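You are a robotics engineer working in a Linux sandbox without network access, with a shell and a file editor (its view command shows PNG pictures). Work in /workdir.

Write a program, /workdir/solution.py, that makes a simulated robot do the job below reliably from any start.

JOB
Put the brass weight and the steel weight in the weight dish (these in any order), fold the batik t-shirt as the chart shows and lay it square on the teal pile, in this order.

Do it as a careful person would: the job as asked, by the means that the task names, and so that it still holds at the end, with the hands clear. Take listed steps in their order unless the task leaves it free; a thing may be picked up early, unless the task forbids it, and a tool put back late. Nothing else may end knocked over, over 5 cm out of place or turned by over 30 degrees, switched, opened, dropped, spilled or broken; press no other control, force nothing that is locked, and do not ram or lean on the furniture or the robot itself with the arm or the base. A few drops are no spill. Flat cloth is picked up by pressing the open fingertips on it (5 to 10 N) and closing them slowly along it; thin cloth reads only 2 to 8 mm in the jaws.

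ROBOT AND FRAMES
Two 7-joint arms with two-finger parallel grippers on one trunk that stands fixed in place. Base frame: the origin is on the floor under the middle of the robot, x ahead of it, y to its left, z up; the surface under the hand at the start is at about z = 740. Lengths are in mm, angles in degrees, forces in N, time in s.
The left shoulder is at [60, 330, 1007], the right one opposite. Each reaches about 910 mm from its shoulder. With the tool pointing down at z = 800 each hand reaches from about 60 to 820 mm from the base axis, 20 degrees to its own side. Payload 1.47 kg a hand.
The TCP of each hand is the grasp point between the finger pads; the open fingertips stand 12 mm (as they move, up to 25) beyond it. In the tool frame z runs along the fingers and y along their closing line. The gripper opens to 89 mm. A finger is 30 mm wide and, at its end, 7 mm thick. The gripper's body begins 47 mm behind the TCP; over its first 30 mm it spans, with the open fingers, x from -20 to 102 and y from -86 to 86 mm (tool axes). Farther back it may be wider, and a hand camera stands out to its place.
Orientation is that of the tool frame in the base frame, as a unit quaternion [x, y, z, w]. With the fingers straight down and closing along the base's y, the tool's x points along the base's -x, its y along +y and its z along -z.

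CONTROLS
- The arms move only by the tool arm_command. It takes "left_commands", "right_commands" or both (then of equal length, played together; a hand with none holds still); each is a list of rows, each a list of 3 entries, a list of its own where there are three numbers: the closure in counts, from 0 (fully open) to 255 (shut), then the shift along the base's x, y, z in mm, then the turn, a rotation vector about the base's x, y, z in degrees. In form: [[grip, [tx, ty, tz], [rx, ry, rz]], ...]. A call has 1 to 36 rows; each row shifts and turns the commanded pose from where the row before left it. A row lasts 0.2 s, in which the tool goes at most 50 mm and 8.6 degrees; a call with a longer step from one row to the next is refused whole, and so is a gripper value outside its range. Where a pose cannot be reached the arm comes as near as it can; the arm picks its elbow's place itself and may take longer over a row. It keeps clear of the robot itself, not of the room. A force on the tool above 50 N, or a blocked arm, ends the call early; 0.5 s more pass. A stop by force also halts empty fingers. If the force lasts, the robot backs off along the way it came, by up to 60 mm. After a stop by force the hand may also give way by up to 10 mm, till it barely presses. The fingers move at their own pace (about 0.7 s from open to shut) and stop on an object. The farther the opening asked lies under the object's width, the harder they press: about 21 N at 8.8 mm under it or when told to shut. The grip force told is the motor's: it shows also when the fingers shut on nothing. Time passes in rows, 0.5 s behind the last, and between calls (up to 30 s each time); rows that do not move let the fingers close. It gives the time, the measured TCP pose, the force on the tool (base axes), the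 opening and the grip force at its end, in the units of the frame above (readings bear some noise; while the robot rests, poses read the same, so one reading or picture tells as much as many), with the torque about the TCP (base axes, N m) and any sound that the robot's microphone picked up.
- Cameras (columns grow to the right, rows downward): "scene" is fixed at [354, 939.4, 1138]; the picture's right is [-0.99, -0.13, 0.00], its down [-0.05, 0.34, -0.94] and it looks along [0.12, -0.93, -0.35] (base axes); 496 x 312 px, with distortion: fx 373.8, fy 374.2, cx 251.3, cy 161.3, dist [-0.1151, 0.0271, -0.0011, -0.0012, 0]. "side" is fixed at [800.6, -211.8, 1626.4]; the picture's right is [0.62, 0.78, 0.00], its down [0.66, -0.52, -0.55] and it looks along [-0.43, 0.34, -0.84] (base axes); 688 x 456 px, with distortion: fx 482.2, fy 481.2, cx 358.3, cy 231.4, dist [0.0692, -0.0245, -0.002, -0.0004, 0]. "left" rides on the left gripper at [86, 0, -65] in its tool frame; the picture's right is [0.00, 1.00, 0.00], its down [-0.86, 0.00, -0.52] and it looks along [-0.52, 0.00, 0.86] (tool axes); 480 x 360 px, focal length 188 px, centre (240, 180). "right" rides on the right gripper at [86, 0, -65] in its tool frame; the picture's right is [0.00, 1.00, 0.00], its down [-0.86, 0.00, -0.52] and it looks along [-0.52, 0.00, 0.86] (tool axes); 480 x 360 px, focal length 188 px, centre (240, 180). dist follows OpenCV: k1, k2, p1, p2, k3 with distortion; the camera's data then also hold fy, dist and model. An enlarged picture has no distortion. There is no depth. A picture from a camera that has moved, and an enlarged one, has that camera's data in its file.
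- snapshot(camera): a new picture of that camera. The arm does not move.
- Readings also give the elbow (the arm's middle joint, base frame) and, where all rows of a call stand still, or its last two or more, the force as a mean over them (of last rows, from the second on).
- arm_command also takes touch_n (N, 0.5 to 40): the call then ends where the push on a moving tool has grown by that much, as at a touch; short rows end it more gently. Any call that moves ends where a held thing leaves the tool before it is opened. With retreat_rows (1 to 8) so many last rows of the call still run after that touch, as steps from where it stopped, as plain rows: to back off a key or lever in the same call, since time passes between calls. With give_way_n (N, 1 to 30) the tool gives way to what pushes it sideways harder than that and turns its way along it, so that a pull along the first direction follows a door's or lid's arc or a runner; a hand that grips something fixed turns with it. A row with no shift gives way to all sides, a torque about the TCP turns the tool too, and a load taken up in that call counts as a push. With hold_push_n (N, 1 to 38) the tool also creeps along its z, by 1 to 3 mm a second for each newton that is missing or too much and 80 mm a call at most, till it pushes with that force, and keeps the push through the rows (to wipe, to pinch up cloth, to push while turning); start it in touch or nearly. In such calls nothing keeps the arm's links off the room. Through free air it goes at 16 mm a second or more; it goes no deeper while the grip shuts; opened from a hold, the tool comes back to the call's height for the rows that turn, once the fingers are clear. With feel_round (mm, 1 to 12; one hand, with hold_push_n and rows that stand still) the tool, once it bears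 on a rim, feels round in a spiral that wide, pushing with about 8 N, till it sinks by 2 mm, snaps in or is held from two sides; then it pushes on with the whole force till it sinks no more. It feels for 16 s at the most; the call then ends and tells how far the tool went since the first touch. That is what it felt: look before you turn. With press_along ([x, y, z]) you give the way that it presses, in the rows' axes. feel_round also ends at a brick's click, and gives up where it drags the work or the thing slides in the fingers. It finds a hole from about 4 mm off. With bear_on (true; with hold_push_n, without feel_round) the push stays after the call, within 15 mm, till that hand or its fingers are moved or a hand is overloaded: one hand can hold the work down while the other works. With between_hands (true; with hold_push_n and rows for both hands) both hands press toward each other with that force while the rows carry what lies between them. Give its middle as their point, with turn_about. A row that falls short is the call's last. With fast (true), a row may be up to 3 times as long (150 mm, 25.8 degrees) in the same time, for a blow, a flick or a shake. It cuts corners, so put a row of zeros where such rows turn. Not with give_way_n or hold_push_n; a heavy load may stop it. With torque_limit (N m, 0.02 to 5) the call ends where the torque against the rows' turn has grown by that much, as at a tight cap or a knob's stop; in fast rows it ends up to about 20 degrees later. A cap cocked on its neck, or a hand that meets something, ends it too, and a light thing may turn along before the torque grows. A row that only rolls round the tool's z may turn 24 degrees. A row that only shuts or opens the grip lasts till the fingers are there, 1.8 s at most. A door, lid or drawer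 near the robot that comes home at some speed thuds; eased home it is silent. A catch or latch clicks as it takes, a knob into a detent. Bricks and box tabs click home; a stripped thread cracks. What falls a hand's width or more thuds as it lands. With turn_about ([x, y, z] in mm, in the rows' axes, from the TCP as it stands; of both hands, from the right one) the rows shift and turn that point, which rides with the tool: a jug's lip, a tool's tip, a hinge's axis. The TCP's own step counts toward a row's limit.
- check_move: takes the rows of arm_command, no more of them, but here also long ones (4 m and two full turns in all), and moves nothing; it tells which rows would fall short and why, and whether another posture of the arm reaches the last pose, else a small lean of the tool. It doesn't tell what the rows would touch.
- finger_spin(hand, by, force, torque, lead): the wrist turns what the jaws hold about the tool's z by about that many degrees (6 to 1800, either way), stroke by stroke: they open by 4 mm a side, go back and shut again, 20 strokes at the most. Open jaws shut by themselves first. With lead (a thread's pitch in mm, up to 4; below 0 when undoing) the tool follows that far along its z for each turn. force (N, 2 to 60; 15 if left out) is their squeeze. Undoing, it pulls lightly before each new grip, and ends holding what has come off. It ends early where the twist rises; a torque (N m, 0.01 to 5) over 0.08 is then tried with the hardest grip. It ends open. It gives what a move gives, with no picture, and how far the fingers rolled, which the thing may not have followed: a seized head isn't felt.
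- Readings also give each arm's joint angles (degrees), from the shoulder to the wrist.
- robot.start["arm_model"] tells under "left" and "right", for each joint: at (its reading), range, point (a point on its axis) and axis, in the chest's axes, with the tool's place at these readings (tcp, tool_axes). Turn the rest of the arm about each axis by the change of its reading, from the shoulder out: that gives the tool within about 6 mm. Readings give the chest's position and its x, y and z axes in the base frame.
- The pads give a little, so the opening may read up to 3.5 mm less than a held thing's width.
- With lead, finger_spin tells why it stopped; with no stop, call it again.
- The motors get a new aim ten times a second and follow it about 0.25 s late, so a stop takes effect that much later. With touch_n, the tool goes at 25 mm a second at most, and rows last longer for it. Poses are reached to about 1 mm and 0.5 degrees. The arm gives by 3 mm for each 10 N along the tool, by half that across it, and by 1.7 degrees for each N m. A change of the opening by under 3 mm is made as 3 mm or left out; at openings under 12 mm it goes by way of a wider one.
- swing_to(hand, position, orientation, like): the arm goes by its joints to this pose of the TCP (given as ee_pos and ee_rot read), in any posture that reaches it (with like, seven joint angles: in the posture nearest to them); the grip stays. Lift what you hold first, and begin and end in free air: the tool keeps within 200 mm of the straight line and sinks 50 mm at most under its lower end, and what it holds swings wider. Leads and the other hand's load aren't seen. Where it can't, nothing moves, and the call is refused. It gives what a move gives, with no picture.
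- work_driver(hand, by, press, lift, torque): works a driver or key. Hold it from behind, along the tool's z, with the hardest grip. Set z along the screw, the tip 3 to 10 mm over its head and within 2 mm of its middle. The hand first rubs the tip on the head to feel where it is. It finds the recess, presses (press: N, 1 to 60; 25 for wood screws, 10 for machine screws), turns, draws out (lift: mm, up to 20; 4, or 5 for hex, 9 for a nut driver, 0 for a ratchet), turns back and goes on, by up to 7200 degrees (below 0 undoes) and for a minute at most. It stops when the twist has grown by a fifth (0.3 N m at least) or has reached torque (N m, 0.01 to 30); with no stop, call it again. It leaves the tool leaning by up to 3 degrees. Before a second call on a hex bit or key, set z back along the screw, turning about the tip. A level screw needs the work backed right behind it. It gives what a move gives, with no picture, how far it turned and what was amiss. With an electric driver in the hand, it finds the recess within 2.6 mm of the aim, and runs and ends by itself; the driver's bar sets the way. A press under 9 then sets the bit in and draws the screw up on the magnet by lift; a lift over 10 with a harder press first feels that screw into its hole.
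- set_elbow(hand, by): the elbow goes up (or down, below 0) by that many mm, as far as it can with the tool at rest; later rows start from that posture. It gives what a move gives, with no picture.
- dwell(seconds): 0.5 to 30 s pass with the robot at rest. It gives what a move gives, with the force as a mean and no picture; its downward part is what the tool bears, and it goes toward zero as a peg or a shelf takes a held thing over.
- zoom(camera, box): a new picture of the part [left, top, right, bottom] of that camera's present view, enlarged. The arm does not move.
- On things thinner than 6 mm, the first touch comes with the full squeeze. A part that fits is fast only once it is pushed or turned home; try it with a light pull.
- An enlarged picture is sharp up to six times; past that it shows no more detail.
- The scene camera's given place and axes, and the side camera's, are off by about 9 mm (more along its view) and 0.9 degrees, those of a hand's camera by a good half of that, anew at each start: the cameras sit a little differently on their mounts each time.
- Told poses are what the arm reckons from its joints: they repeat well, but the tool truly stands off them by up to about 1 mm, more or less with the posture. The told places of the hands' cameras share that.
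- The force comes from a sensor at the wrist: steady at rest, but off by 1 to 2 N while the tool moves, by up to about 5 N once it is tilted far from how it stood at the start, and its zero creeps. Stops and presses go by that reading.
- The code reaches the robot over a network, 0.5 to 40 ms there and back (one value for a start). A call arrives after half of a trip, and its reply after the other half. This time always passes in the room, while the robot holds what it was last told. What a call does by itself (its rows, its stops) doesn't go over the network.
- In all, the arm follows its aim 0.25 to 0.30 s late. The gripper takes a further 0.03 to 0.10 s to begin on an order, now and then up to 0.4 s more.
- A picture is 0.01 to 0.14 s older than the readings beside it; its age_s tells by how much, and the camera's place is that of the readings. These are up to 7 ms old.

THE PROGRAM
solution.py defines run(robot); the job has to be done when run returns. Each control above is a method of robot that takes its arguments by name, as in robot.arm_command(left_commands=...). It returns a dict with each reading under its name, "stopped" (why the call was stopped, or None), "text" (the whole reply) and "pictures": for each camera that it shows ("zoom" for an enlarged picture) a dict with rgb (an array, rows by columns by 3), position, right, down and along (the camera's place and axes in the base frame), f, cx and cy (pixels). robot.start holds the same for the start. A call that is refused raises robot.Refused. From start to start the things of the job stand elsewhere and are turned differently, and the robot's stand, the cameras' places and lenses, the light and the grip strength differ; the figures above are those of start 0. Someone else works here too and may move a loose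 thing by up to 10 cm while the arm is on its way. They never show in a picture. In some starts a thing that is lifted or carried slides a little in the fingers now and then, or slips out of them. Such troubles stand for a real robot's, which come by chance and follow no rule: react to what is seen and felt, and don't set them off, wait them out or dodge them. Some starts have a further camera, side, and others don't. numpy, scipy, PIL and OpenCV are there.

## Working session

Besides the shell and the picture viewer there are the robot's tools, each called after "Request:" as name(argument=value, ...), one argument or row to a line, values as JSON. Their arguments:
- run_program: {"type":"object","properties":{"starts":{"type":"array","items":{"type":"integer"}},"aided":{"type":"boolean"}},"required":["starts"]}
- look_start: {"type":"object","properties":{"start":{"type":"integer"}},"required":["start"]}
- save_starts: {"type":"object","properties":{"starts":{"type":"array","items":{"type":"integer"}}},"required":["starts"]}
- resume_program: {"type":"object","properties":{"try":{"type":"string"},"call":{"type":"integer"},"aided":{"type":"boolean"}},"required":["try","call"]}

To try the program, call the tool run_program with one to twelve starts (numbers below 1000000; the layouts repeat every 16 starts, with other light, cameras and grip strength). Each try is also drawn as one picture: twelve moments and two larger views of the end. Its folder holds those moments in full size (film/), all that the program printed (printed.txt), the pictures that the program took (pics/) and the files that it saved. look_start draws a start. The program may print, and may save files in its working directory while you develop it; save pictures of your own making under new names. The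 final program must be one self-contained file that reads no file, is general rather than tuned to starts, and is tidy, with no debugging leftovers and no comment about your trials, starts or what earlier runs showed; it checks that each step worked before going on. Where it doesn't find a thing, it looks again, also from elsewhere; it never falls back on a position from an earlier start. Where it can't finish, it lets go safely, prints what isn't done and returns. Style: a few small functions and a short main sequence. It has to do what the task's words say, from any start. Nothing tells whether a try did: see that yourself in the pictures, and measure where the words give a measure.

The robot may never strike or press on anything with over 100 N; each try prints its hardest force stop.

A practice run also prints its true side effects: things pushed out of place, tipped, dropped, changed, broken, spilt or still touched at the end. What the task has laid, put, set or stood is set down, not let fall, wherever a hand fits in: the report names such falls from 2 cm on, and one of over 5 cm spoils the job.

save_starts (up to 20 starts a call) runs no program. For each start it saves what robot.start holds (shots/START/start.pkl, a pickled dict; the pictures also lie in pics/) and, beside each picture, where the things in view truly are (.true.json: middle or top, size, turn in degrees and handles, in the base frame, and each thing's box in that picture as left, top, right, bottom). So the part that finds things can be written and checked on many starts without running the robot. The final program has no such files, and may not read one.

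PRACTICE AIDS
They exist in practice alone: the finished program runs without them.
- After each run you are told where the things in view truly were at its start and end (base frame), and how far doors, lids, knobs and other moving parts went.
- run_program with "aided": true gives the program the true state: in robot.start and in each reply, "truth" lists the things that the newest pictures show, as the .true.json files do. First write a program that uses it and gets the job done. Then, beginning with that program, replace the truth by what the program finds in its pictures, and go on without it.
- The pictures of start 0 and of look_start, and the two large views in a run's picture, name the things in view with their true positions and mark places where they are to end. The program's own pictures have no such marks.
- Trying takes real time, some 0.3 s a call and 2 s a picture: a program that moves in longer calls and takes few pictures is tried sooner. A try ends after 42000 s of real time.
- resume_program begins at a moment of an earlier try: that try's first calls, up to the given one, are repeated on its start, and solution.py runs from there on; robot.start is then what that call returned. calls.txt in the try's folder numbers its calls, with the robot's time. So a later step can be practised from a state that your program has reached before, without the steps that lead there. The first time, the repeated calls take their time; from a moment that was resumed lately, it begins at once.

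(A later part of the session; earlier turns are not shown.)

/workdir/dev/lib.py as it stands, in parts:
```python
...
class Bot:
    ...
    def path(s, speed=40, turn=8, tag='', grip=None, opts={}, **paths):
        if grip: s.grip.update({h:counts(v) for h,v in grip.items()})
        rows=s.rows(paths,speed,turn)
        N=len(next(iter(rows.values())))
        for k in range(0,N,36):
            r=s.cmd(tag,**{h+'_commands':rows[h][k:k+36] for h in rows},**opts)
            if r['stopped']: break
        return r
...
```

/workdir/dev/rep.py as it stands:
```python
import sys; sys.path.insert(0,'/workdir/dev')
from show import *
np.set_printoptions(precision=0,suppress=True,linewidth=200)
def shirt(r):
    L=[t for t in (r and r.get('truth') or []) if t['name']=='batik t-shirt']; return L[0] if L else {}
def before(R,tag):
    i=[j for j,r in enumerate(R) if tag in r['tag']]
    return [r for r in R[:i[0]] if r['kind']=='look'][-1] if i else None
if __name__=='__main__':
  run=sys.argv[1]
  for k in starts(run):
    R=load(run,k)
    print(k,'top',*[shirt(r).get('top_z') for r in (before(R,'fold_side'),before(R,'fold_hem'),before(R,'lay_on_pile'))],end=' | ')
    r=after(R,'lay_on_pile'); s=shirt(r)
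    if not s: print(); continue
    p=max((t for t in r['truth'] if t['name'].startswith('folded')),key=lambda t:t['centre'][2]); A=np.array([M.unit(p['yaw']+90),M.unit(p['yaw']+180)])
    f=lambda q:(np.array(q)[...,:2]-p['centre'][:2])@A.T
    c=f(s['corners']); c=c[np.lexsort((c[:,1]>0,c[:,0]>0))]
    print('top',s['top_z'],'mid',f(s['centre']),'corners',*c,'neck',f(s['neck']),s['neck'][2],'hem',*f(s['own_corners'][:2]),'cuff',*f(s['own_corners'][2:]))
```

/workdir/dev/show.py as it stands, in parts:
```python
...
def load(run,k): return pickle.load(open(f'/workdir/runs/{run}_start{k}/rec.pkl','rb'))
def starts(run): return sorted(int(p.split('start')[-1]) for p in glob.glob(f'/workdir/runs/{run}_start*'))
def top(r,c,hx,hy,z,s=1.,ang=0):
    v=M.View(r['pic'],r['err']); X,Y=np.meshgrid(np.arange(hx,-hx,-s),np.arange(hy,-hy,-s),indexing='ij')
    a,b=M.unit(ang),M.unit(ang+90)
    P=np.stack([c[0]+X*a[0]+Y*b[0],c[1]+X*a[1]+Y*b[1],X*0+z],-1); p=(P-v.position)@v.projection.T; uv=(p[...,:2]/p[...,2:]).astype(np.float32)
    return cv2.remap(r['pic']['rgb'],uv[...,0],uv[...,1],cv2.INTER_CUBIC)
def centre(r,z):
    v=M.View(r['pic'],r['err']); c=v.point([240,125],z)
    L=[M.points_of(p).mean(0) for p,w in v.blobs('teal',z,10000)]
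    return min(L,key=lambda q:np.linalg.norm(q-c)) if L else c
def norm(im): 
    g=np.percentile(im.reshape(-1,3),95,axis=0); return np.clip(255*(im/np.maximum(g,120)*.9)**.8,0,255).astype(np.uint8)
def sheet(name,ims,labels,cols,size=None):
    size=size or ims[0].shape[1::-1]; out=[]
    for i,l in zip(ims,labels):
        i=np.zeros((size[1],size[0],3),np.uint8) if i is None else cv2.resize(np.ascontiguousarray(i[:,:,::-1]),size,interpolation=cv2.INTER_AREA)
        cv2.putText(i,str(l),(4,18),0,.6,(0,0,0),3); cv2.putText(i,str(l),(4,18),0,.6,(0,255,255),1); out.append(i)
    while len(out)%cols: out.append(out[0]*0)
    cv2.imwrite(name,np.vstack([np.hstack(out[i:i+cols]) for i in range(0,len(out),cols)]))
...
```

Request:
run_program(
  starts=[300,301,302,303,304,305,306,307,308,309,310,311],
  aided=true,
)

```text
start 300: the program ran to its end; ended at 319 s after 188 calls; force stops 0; side effects: none; picture: runs/021_start300/film.png
truly, at the start (base frame, mm): brass weight middle [387.0, 69.0, 758.0], turned -106.0 degrees; weight dish top [390.0, 200.0, 745.0], turned -90.0 degrees; steel weight middle [384.0, -251.0, 760.0], turned -85.0 degrees; batik t-shirt middle [556.0, -130.0, 742.0], its own corners (two of the hem, then the upper outer ends) [[325.0, 37.0, 742.0], [325.0, -296.0, 743.0], [671.0, -382.0, 743.0], [671.0, 123.0, 743.0]], the middle of its top edge [759.0, -130.0, 742.0], 100% lying open; weight dish middle [390.0, 200.0, 751.0], turned -90.0 degrees; folded batik t-shirt middle [482.0, -565.0, 771.0], turned -61.0 degrees; folded batik t-shirt middle [488.0, -561.0, 750.0], turned -64.0 degrees; folding chart middle [900.0, -202.0, 873.0], turned -90.0 degrees
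truly, at the end (base frame, mm): brass weight middle [389.0, 227.0, 763.0], turned -106.0 degrees; weight dish top [390.0, 200.0, 745.0], turned -90.0 degrees; steel weight middle [390.0, 172.0, 763.0], turned -83.0 degrees; batik t-shirt middle [472.0, -564.0, 792.0], its own corners (two of the hem, then the upper outer ends) [[542.0, -453.0, 783.0], [579.0, -560.0, 794.0], [469.0, -500.0, 792.0], [540.0, -565.0, 798.0]], the middle of its top edge [573.0, -514.0, 784.0], 29% lying open; folded batik t-shirt middle [483.0, -561.0, 771.0], turned -61.0 degrees; folded batik t-shirt middle [490.0, -557.0, 750.0], turned -60.0 degrees; weight dish middle [390.0, 200.0, 751.0], turned -90.0 degrees

start 301: the program ran to its end; ended at 302 s after 186 calls; force stops 0; side effects: none; picture: runs/021_start301/film.png
truly, at the start (base frame, mm): brass weight middle [446.0, 135.0, 758.0], turned -84.0 degrees; weight dish top [390.0, 250.0, 745.0], turned -90.0 degrees; steel weight middle [381.0, -200.0, 760.0], turned -81.0 degrees; batik t-shirt middle [556.0, -80.0, 742.0], its own corners (two of the hem, then the upper outer ends) [[325.0, 87.0, 742.0], [325.0, -246.0, 743.0], [671.0, -332.0, 743.0], [671.0, 173.0, 743.0]], the middle of its top edge [759.0, -80.0, 742.0], 100% lying open; weight dish middle [390.0, 250.0, 751.0], turned -90.0 degrees; folded batik t-shirt middle [561.0, -534.0, 771.0], turned -61.0 degrees; folded batik t-shirt middle [567.0, -530.0, 750.0], turned -64.0 degrees
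truly, at the end (base frame, mm): brass weight middle [390.0, 276.0, 763.0], turned -84.0 degrees; weight dish top [390.0, 250.0, 745.0], turned -90.0 degrees; steel weight middle [392.0, 222.0, 763.0], turned -81.0 degrees; batik t-shirt middle [549.0, -536.0, 794.0], its own corners (two of the hem, then the upper outer ends) [[629.0, -461.0, 786.0], [673.0, -529.0, 789.0], [553.0, -474.0, 792.0], [610.0, -564.0, 801.0]], the middle of its top edge [649.0, -484.0, 783.0], 27% lying open; weight dish middle [390.0, 250.0, 751.0], turned -90.0 degrees; folded batik t-shirt middle [560.0, -531.0, 771.0], turned -62.0 degrees; folded batik t-shirt middle [568.0, -529.0, 750.0], turned -61.0 degrees

start 302: the program ran to its end; ended at 295 s after 186 calls; force stops 0; side effects: none; picture: runs/021_start302/film.png
truly, at the start (base frame, mm): brass weight middle [381.0, 196.0, 758.0], turned -73.0 degrees; weight dish top [290.0, 300.0, 745.0], turned -90.0 degrees; steel weight middle [280.0, -150.0, 760.0], turned -90.0 degrees; batik t-shirt middle [456.0, -30.0, 742.0], its own corners (two of the hem, then the upper outer ends) [[225.0, 137.0, 742.0], [225.0, -196.0, 743.0], [571.0, -282.0, 743.0], [571.0, 223.0, 743.0]], the middle of its top edge [659.0, -30.0, 742.0], 100% lying open; weight dish middle [290.0, 300.0, 751.0], turned -90.0 degrees; folded batik t-shirt middle [441.0, -425.0, 771.0], turned -109.0 degrees; folded batik t-shirt middle [451.0, -423.0, 750.0], turned -112.0 degrees; folding chart middle [835.0, 47.0, 873.0], turned -78.0 degrees
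truly, at the end (base frame, mm): brass weight middle [292.0, 328.0, 763.0], turned -74.0 degrees; weight dish top [290.0, 300.0, 745.0], turned -90.0 degrees; steel weight middle [291.0, 273.0, 763.0], turned -90.0 degrees; batik t-shirt middle [424.0, -417.0, 792.0], its own corners (two of the hem, then the upper outer ends) [[549.0, -399.0, 792.0], [509.0, -498.0, 786.0], [470.0, -369.0, 792.0], [434.0, -482.0, 796.0]], the middle of its top edge [531.0, -448.0, 785.0], 27% lying open; folded batik t-shirt middle [450.0, -424.0, 771.0], turned -107.0 degrees; folded batik t-shirt middle [461.0, -425.0, 750.0], turned -104.0 degrees; weight dish middle [290.0, 300.0, 751.0], turned -90.0 degrees

start 303: the program ran to its end; ended at 307 s after 188 calls; force stops 0; side effects: none; picture: runs/021_start303/film.png
truly, at the start (base frame, mm): brass weight middle [483.0, 265.0, 758.0], turned -111.0 degrees; weight dish top [390.0, 350.0, 745.0], turned -90.0 degrees; steel weight middle [428.0, -196.0, 758.0], turned -64.0 degrees; batik t-shirt middle [556.0, 20.0, 742.0], its own corners (two of the hem, then the upper outer ends) [[325.0, 187.0, 742.0], [325.0, -146.0, 742.0], [671.0, -232.0, 743.0], [671.0, 273.0, 743.0]], the middle of its top edge [759.0, 20.0, 742.0], 100% lying open; weight dish middle [390.0, 350.0, 751.0], turned -90.0 degrees; folded batik t-shirt middle [550.0, -401.0, 771.0], turned -68.0 degrees; folded batik t-shirt middle [558.0, -393.0, 750.0], turned -70.0 degrees
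truly, at the end (base frame, mm): brass weight middle [391.0, 378.0, 763.0], turned -111.0 degrees; weight dish top [390.0, 350.0, 745.0], turned -90.0 degrees; steel weight middle [392.0, 323.0, 763.0], turned -65.0 degrees; batik t-shirt middle [537.0, -398.0, 793.0], its own corners (two of the hem, then the upper outer ends) [[614.0, -295.0, 786.0], [651.0, -421.0, 786.0], [539.0, -332.0, 792.0], [590.0, -424.0, 806.0]], the middle of its top edge [645.0, -351.0, 783.0], 29% lying open; weight dish middle [390.0, 350.0, 751.0], turned -90.0 degrees; folded batik t-shirt middle [544.0, -403.0, 771.0], turned -72.0 degrees; folded batik t-shirt middle [552.0, -401.0, 750.0], turned -70.0 degrees

start 304: the program ran to its end; ended at 309 s after 186 calls; force stops 0; side effects: none; picture: runs/021_start304/film.png
truly, at the start (base frame, mm): brass weight middle [390.0, 250.0, 758.0], turned -77.0 degrees; weight dish top [290.0, 350.0, 745.0], turned -90.0 degrees; steel weight middle [391.0, -211.0, 758.0], turned -109.0 degrees; batik t-shirt middle [456.0, 20.0, 742.0], its own corners (two of the hem, then the upper outer ends) [[224.0, 186.0, 742.0], [225.0, -146.0, 744.0], [571.0, -232.0, 743.0], [571.0, 272.0, 743.0]], the middle of its top edge [659.0, 20.0, 742.0], 100% lying open; weight dish middle [290.0, 350.0, 751.0], turned -90.0 degrees; folded batik t-shirt middle [345.0, -390.0, 771.0], turned -100.0 degrees; folded batik t-shirt middle [355.0, -393.0, 750.0], turned -103.0 degrees; folding chart middle [793.0, 91.0, 873.0], turned -94.0 degrees
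truly, at the end (base frame, mm): brass weight middle [291.0, 378.0, 763.0], turned -77.0 degrees; weight dish top [290.0, 350.0, 745.0], turned -90.0 degrees; steel weight middle [291.0, 322.0, 763.0], turned -112.0 degrees; batik t-shirt middle [329.0, -390.0, 792.0], its own corners (two of the hem, then the upper outer ends) [[453.0, -357.0, 788.0], [424.0, -457.0, 788.0], [367.0, -339.0, 791.0], [339.0, -454.0, 797.0]], the middle of its top edge [440.0, -420.0, 784.0], 28% lying open; folded batik t-shirt middle [339.0, -389.0, 771.0], turned -101.0 degrees; weight dish middle [290.0, 350.0, 751.0], turned -90.0 degrees; folded batik t-shirt middle [349.0, -396.0, 750.0], turned -102.0 degrees

start 305: the program ran to its end; ended at 315 s after 186 calls; force stops 0; side effects: none; picture: runs/021_start305/film.png
truly, at the start (base frame, mm): brass weight middle [386.0, -13.0, 760.0], turned -96.0 degrees; weight dish top [390.0, 200.0, 745.0], turned -90.0 degrees; steel weight middle [491.0, -357.0, 758.0], turned -71.0 degrees; batik t-shirt middle [556.0, -130.0, 742.0], its own corners (two of the hem, then the upper outer ends) [[324.0, 37.0, 742.0], [325.0, -296.0, 742.0], [671.0, -382.0, 743.0], [671.0, 123.0, 743.0]], the middle of its top edge [759.0, -130.0, 742.0], 100% lying open; weight dish middle [390.0, 200.0, 751.0], turned -90.0 degrees; folded batik t-shirt middle [514.0, -592.0, 771.0], turned -76.0 degrees; folded batik t-shirt middle [524.0, -579.0, 750.0], turned -79.0 degrees
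truly, at the end (base frame, mm): brass weight middle [392.0, 228.0, 763.0], turned -96.0 degrees; weight dish top [390.0, 200.0, 745.0], turned -90.0 degrees; steel weight middle [393.0, 173.0, 763.0], turned -72.0 degrees; batik t-shirt middle [508.0, -578.0, 793.0], its own corners (two of the hem, then the upper outer ends) [[591.0, -489.0, 786.0], [618.0, -581.0, 791.0], [509.0, -519.0, 797.0], [565.0, -617.0, 797.0]], the middle of its top edge [615.0, -536.0, 785.0], 28% lying open; folded batik t-shirt middle [528.0, -570.0, 771.0], turned -74.0 degrees; folded batik t-shirt middle [534.0, -548.0, 750.0], turned -69.0 degrees; weight dish middle [390.0, 200.0, 751.0], turned -90.0 degrees

start 306: the program ran to its end; ended at 305 s after 189 calls; force stops 0; side effects: none; picture: runs/021_start306/film.png
truly, at the start (base frame, mm): brass weight middle [275.0, -15.0, 760.0], turned -94.0 degrees; weight dish top [290.0, 200.0, 745.0], turned -90.0 degrees; steel weight middle [392.0, -367.0, 758.0], turned -105.0 degrees; batik t-shirt middle [456.0, -130.0, 742.0], its own corners (two of the hem, then the upper outer ends) [[224.0, 37.0, 742.0], [225.0, -296.0, 742.0], [571.0, -382.0, 743.0], [571.0, 123.0, 743.0]], the middle of its top edge [659.0, -130.0, 742.0], 100% lying open; weight dish middle [290.0, 200.0, 751.0], turned -90.0 degrees; folding chart middle [807.0, -55.0, 873.0], turned -84.0 degrees; folded batik t-shirt middle [446.0, -546.0, 771.0], turned -108.0 degrees; folded batik t-shirt middle [455.0, -544.0, 750.0], turned -111.0 degrees
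truly, at the end (base frame, mm): brass weight middle [290.0, 228.0, 763.0], turned -95.0 degrees; weight dish top [290.0, 200.0, 745.0], turned -90.0 degrees; steel weight middle [290.0, 171.0, 763.0], turned -105.0 degrees; batik t-shirt middle [442.0, -538.0, 792.0], its own corners (two of the hem, then the upper outer ends) [[565.0, -522.0, 786.0], [525.0, -638.0, 790.0], [482.0, -492.0, 791.0], [455.0, -601.0, 800.0]], the middle of its top edge [548.0, -565.0, 786.0], 28% lying open; folded batik t-shirt middle [446.0, -549.0, 771.0], turned -113.0 degrees; folded batik t-shirt middle [453.0, -550.0, 750.0], turned -111.0 degrees; weight dish middle [290.0, 200.0, 751.0], turned -90.0 degrees

start 307: the program ran to its end; ended at 288 s after 180 calls; force stops 0; side effects: none; picture: runs/021_start307/film.png
truly, at the start (base frame, mm): brass weight middle [279.0, 132.0, 760.0], turned -89.0 degrees; weight dish top [290.0, 350.0, 745.0], turned -90.0 degrees; steel weight middle [313.0, -196.0, 758.0], turned -89.0 degrees; batik t-shirt middle [456.0, 20.0, 742.0], its own corners (two of the hem, then the upper outer ends) [[224.0, 186.0, 742.0], [225.0, -146.0, 742.0], [571.0, -232.0, 743.0], [571.0, 272.0, 743.0]], the middle of its top edge [659.0, 20.0, 742.0], 100% lying open; weight dish middle [290.0, 350.0, 751.0], turned -90.0 degrees; folded batik t-shirt middle [471.0, -434.0, 771.0], turned -115.0 degrees; folded batik t-shirt middle [480.0, -430.0, 750.0], turned -118.0 degrees
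truly, at the end (base frame, mm): brass weight middle [291.0, 377.0, 763.0], turned -89.0 degrees; weight dish top [290.0, 350.0, 745.0], turned -90.0 degrees; steel weight middle [290.0, 322.0, 763.0], turned -89.0 degrees; batik t-shirt middle [456.0, -425.0, 793.0], its own corners (two of the hem, then the upper outer ends) [[576.0, -431.0, 792.0], [534.0, -529.0, 788.0], [503.0, -376.0, 792.0], [472.0, -477.0, 795.0]], the middle of its top edge [555.0, -475.0, 786.0], 28% lying open; folded batik t-shirt middle [465.0, -430.0, 771.0], turned -115.0 degrees; weight dish middle [290.0, 350.0, 751.0], turned -90.0 degrees; folded batik t-shirt middle [473.0, -431.0, 750.0], turned -115.0 degrees

start 308: the program ran to its end; ended at 313 s after 189 calls; force stops 0; side effects: none; picture: runs/021_start308/film.png
truly, at the start (base frame, mm): brass weight middle [280.0, -10.0, 760.0], turned -90.0 degrees; weight dish top [290.0, 200.0, 745.0], turned -90.0 degrees; steel weight middle [385.0, -377.0, 758.0], turned -92.0 degrees; batik t-shirt middle [456.0, -130.0, 742.0], its own corners (two of the hem, then the upper outer ends) [[224.0, 37.0, 742.0], [225.0, -296.0, 744.0], [571.0, -382.0, 743.0], [571.0, 123.0, 743.0]], the middle of its top edge [659.0, -130.0, 742.0], 100% lying open; weight dish middle [290.0, 200.0, 751.0], turned -90.0 degrees; folded batik t-shirt middle [358.0, -590.0, 771.0], turned -113.0 degrees; folded batik t-shirt middle [367.0, -586.0, 750.0], turned -116.0 degrees; folding chart middle [843.0, -224.0, 873.0], turned -94.0 degrees
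truly, at the end (base frame, mm): brass weight middle [290.0, 228.0, 763.0], turned -86.0 degrees; weight dish top [290.0, 200.0, 745.0], turned -90.0 degrees; steel weight middle [290.0, 173.0, 763.0], turned -92.0 degrees; batik t-shirt middle [318.0, -564.0, 785.0], its own corners (two of the hem, then the upper outer ends) [[444.0, -546.0, 795.0], [414.0, -642.0, 787.0], [353.0, -511.0, 791.0], [330.0, -629.0, 798.0]], the middle of its top edge [418.0, -589.0, 789.0], 24% lying open; folded batik t-shirt middle [386.0, -587.0, 771.0], turned -110.0 degrees; folded batik t-shirt middle [402.0, -578.0, 750.0], turned -101.0 degrees; weight dish middle [290.0, 200.0, 751.0], turned -90.0 degrees

start 309: the program ran to its end; ended at 317 s after 188 calls; force stops 0; side effects: none; picture: runs/021_start309/film.png
truly, at the start (base frame, mm): brass weight middle [399.0, 202.0, 758.0], turned -124.0 degrees; weight dish top [290.0, 300.0, 745.0], turned -90.0 degrees; steel weight middle [333.0, -250.0, 758.0], turned -97.0 degrees; batik t-shirt middle [456.0, -30.0, 742.0], its own corners (two of the hem, then the upper outer ends) [[225.0, 137.0, 742.0], [225.0, -196.0, 742.0], [571.0, -282.0, 743.0], [571.0, 223.0, 743.0]], the middle of its top edge [659.0, -30.0, 742.0], 100% lying open; weight dish middle [290.0, 300.0, 751.0], turned -90.0 degrees; folded batik t-shirt middle [414.0, -432.0, 771.0], turned -68.0 degrees; folded batik t-shirt middle [422.0, -424.0, 750.0], turned -70.0 degrees
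truly, at the end (base frame, mm): brass weight middle [290.0, 328.0, 763.0], turned -124.0 degrees; weight dish top [290.0, 300.0, 745.0], turned -90.0 degrees; steel weight middle [290.0, 272.0, 763.0], turned -97.0 degrees; batik t-shirt middle [401.0, -439.0, 792.0], its own corners (two of the hem, then the upper outer ends) [[462.0, -323.0, 785.0], [496.0, -436.0, 796.0], [425.0, -383.0, 787.0], [472.0, -461.0, 797.0]], the middle of its top edge [516.0, -422.0, 783.0], 31% lying open; weight dish middle [290.0, 300.0, 751.0], turned -90.0 degrees; folded batik t-shirt middle [409.0, -433.0, 771.0], turned -69.0 degrees; folded batik t-shirt middle [419.0, -429.0, 750.0], turned -70.0 degrees

start 310: the program ran to its end; ended at 311 s after 186 calls; force stops 0; side effects: none; picture: runs/021_start310/film.png
truly, at the start (base frame, mm): brass weight middle [469.0, 188.0, 758.0], turned -91.0 degrees; weight dish top [440.0, 300.0, 745.0], turned -90.0 degrees; steel weight middle [449.0, -236.0, 758.0], turned -62.0 degrees; batik t-shirt middle [606.0, -30.0, 742.0], its own corners (two of the hem, then the upper outer ends) [[375.0, 136.0, 742.0], [375.0, -196.0, 742.0], [721.0, -282.0, 743.0], [721.0, 222.0, 743.0]], the middle of its top edge [809.0, -30.0, 742.0], 100% lying open; weight dish middle [440.0, 300.0, 751.0], turned -90.0 degrees; folded batik t-shirt middle [537.0, -445.0, 771.0], turned -73.0 degrees; folded batik t-shirt middle [546.0, -434.0, 750.0], turned -75.0 degrees
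truly, at the end (base frame, mm): brass weight middle [442.0, 328.0, 763.0], turned -91.0 degrees; weight dish top [440.0, 300.0, 745.0], turned -90.0 degrees; steel weight middle [441.0, 273.0, 763.0], turned -62.0 degrees; batik t-shirt middle [527.0, -447.0, 793.0], its own corners (two of the hem, then the upper outer ends) [[608.0, -375.0, 783.0], [627.0, -455.0, 794.0], [545.0, -389.0, 791.0], [600.0, -478.0, 802.0]], the middle of its top edge [641.0, -426.0, 783.0], 29% lying open; folded batik t-shirt middle [529.0, -446.0, 771.0], turned -74.0 degrees; folded batik t-shirt middle [540.0, -441.0, 750.0], turned -75.0 degrees; weight dish middle [440.0, 300.0, 751.0], turned -90.0 degrees

start 311: the program ran to its end; ended at 323 s after 199 calls; force stops 0; side effects: none; picture: runs/021_start311/film.png
truly, at the start (base frame, mm): brass weight middle [331.0, 90.0, 760.0], turned -105.0 degrees; weight dish top [340.0, 300.0, 745.0], turned -90.0 degrees; steel weight middle [354.0, -227.0, 758.0], turned -81.0 degrees; batik t-shirt middle [506.0, -30.0, 742.0], its own corners (two of the hem, then the upper outer ends) [[274.0, 137.0, 742.0], [275.0, -196.0, 742.0], [621.0, -282.0, 743.0], [621.0, 223.0, 743.0]], the middle of its top edge [709.0, -30.0, 742.0], 100% lying open; weight dish middle [340.0, 300.0, 751.0], turned -90.0 degrees; folded batik t-shirt middle [468.0, -449.0, 771.0], turned -65.0 degrees; folded batik t-shirt middle [475.0, -444.0, 750.0], turned -67.0 degrees
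truly, at the end (base frame, mm): brass weight middle [342.0, 328.0, 763.0], turned -105.0 degrees; weight dish top [340.0, 300.0, 745.0], turned -90.0 degrees; steel weight middle [340.0, 272.0, 763.0], turned -82.0 degrees; batik t-shirt middle [458.0, -447.0, 793.0], its own corners (two of the hem, then the upper outer ends) [[544.0, -357.0, 791.0], [576.0, -434.0, 791.0], [444.0, -386.0, 791.0], [505.0, -493.0, 800.0]], the middle of its top edge [561.0, -398.0, 794.0], 27% lying open; weight dish middle [340.0, 300.0, 751.0], turned -90.0 degrees; folded batik t-shirt middle [478.0, -440.0, 771.0], turned -67.0 degrees; folded batik t-shirt middle [486.0, -433.0, 750.0], turned -65.0 degrees
```

```bash
cd /workdir; python dev/flaps.py 021; for k in $(seq 300 311); do echo $k $(grep -E '^(collar|overhang|FAILED|Not|Trace)' runs/021_start$k/log.txt | sed -E 's/^collar \[[^]]*\]/collar/' | cut -c1-150) $(grep -c SHORT runs/021_start$k/log.txt); done
cat > dev/sheets.py <<'E'
import sys; sys.path.insert(0,'/workdir/dev')
from show import *
run=sys.argv[1]; S=starts(run); ims=[];ims2=[]
def boxed(r,z):
    P=[t for t in r.get('truth') or [] if t['name'].startswith('folded')]
    if not P: return norm(top(r,centre(r,z),150,150,z,.8))
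    p=max(P,key=lambda t:t['centre'][2]); im=norm(top(r,p['centre'],150,150,z,.8,p['yaw']+90)).copy()
    cv2.rectangle(im,(75,50),(300,325),(255,255,0),1); return im
ims3=[]
for k in S:
    R=load(run,k); L=[r for r in R if r['kind']=='look']
    i=[j for j,r in enumerate(R) if 'lay_on_pile' in r['tag'] and r['kind']!='look']
    r=[r for r in R[:i[0]] if r['kind']=='look'][-1] if i else None
    ims.append(norm(top(r,centre(r,750),150,150,750,.8,-90)) if r else None)
    post=[r for r in R[i[-1]:] if r['kind']=='look'] if i else []
    ims2.append(boxed(post[0],797) if post else None); ims3.append(boxed(L[-1],797))
sheet('/tmp/a.png',ims,S,4,(300,300)); sheet('/tmp/b.png',ims2,S,4,(375,375)); sheet('/tmp/c.png',ims3,S,4,(375,375))
E
python dev/sheets.py 021
```

```text
300 packet [ 22. -24.] neck v -0 hem-neck 13 pinch 7.4/8.6 | air gap 93 97 105 | hem [103.  65.] [ 84. -45.] neck [100.  -2.] near [-111.  -88.] [-110.   81.] | outline [-117.  -95.] [111. 104.] [228. 199.] top 814.0
301 packet [  4. -37.] neck v 1 hem-neck 16 pinch 8.0/8.4 | air gap 66 60 74 | hem [94. 29.] [100. -53.] neck [101.  -1.] near [-107.  -82.] [-106.   87.] | outline [-116.  -93.] [114.  97.] [229. 190.] top 813.0
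302 packet [ 38. -33.] neck v 2 hem-neck 11 pinch 9.3/9.3 | air gap 92 84 98 | hem [88. 55.] [ 79. -50.] neck [86.  2.] near [-123.  -85.] [-120.   87.] | outline [-123.  -99.] [102.  97.] [224. 196.] top 813.0
303 packet [ 28. -19.] neck v 3 hem-neck 16 pinch 8.5/7.6 | air gap 97 113 124 | hem [99. 85.] [ 96. -48.] neck [110.  21.] near [-96. -89.] [-108.   84.] | outline [-112.  -88.] [120. 107.] [232. 195.] top 814.0
304 packet [ 24. -32.] neck v -2 hem-neck 21 pinch 8.8/9.2 | air gap 90 98 99 | hem [105.  54.] [ 96. -50.] neck [105. -10.] near [-112.  -90.] [-102.   85.] | outline [-113.  -98.] [114. 101.] [227. 199.] top 814.0
305 packet [ 28. -25.] neck v -3 hem-neck 10 pinch 8.8/8.3 | air gap 68 67 82 | hem [87. 60.] [ 85. -32.] neck [95. 11.] near [-107.  -90.] [-119.   82.] | outline [-121.  -93.] [109. 104.] [231. 197.] top 814.0
306 packet [ 26. -29.] neck v -1 hem-neck 14 pinch 7.7/7.7 | air gap 94 106 117 | hem [100.  71.] [107. -52.] neck [100.  25.] near [-98. -88.] [-111.   86.] | outline [-113.  -88.] [120. 114.] [233. 203.] top 815.0
307 packet [ 25. -30.] neck v -2 hem-neck 7 pinch 8.8/8.4 | air gap 88 88 95 | hem [100.  47.] [104. -61.] neck [101.  -4.] near [-109.  -89.] [-104.   91.] | outline [-115.  -96.] [112.  97.] [227. 193.] top 811.0
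308 packet [ 23. -30.] neck v -5 hem-neck 20 pinch | air gap 81 88 94 | hem [50. 59.] [ 52. -42.] neck [41.  9.] near [-142.  -88.] [-149.   78.] | outline [-136.  -88.] [100. 102.] [237. 190.] top 813.0
309 packet [ 20. -22.] neck v -2 hem-neck 12 pinch 7.6/7.6 | air gap 96 104 116 | hem [88. 83.] [ 79. -33.] neck [104. -28.] near [-115.  -91.] [-108.   81.] | outline [-119. -105.] [117. 105.] [237. 210.] top 816.0
310 packet [  5. -27.] neck v -6 hem-neck 13 pinch 8.1/8.1 | air gap 68 70 77 | hem [95. 48.] [ 92. -35.] neck [112. -11.] near [-107.  -82.] [-102.   78.] | outline [-112.  -92.] [122. 103.] [233. 195.] top 814.0
311 packet [ 27. -36.] neck v -2 hem-neck 19 pinch 9.6/8.3 | air gap 74 69 76 | hem [95. 52.] [ 93. -32.] neck [94.  7.] near [-108.  -90.] [-118.   83.] | outline [-120.  -88.] [109. 101.] [229. 189.] top 811.0
300 collar [ 6.6 -24.9] overhang [ 7.7 13.6] overhang [ 7.4 12.7] 0
301 collar [ 1. -0.3] overhang [6.3 5.3] overhang [6.3 5.3] 0
302 collar [ 4.2 -1.2] overhang [15.9 11.5] overhang [16.1 9.5] 0
303 collar [ 1. -10.3] overhang [ 9.7 14.3] overhang [ 9.8 11.7] 0
304 collar [-9.6 -2. ] overhang [ 5.5 10.9] overhang [5. 8.5] 0
305 collar [ 8.2 -8. ] overhang [10.2 12. ] overhang [12.1 13.1] 0
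306 collar [-2. -7.9] overhang [ 8.9 23.3] overhang [ 8.8 21.1] FAILED check_stack the t-shirt does not lie square on the pile, flower up Not done: lay it square on the pile (the t-shirt does not lie square on the pile, flower up). 0
307 collar [-10.4 -5.5] overhang [5.7 7.8] overhang [5.7 7.8] 0
308 collar [ 1.9 -18.5] overhang [26.4 12.3] overhang [28. 13.4] FAILED check_stack the t-shirt does not lie square on the pile, flower up Not done: lay it square on the pile (the t-shirt does not lie square on the pile, flower up). 0
309 collar [ -2.2 -13.5] overhang [10.5 17.4] overhang [10.5 13.3] 0
310 collar [1.3 1.2] overhang [12.5 10.8] overhang [11.6 13.4] 0
311 FAILED put_weights/carry_weight stopped in row 4 (left hand): the held thing left the tool; the commanded pose is now the measured one collar [-4. -3.5] overhang [10.2 8.8] overhang [10.2 8.8] 0
```

View /tmp/c.png

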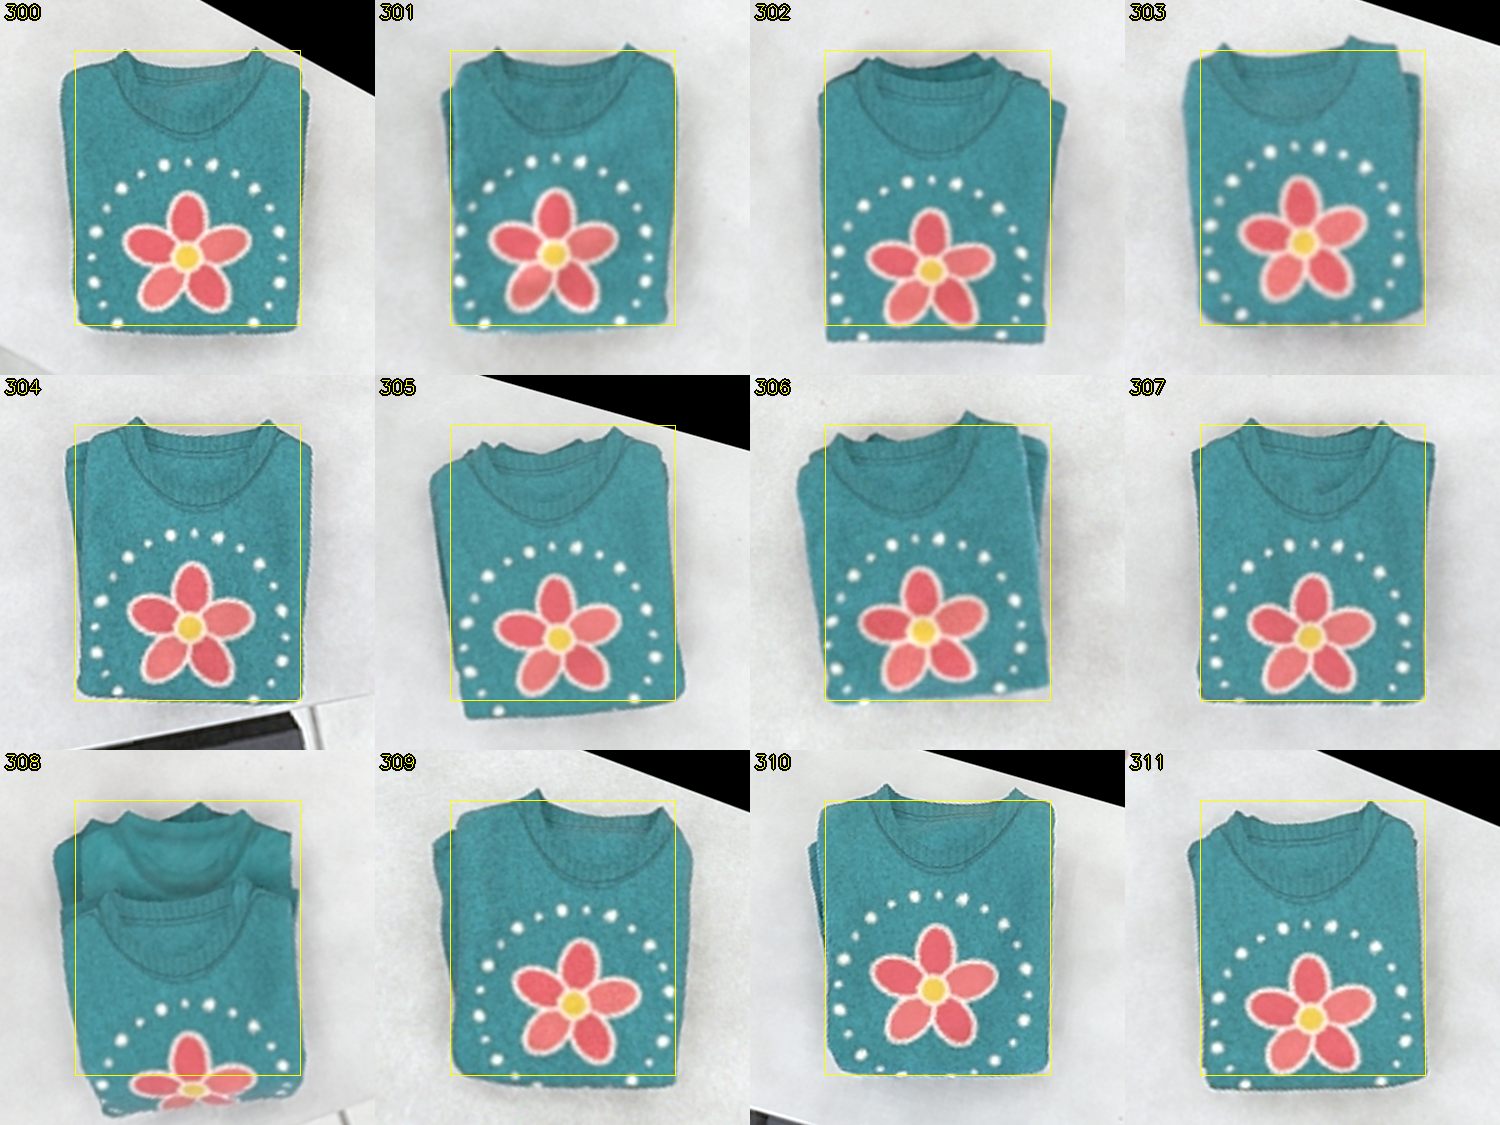

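```bash
cd /workdir; ls runs | tail -15
```

```text
020_start95
020_start97
020_start99
021_start300
021_start301
021_start302
021_start303
021_start304
021_start305
021_start306
021_start307
021_start308
021_start309
021_start310
021_start311
```

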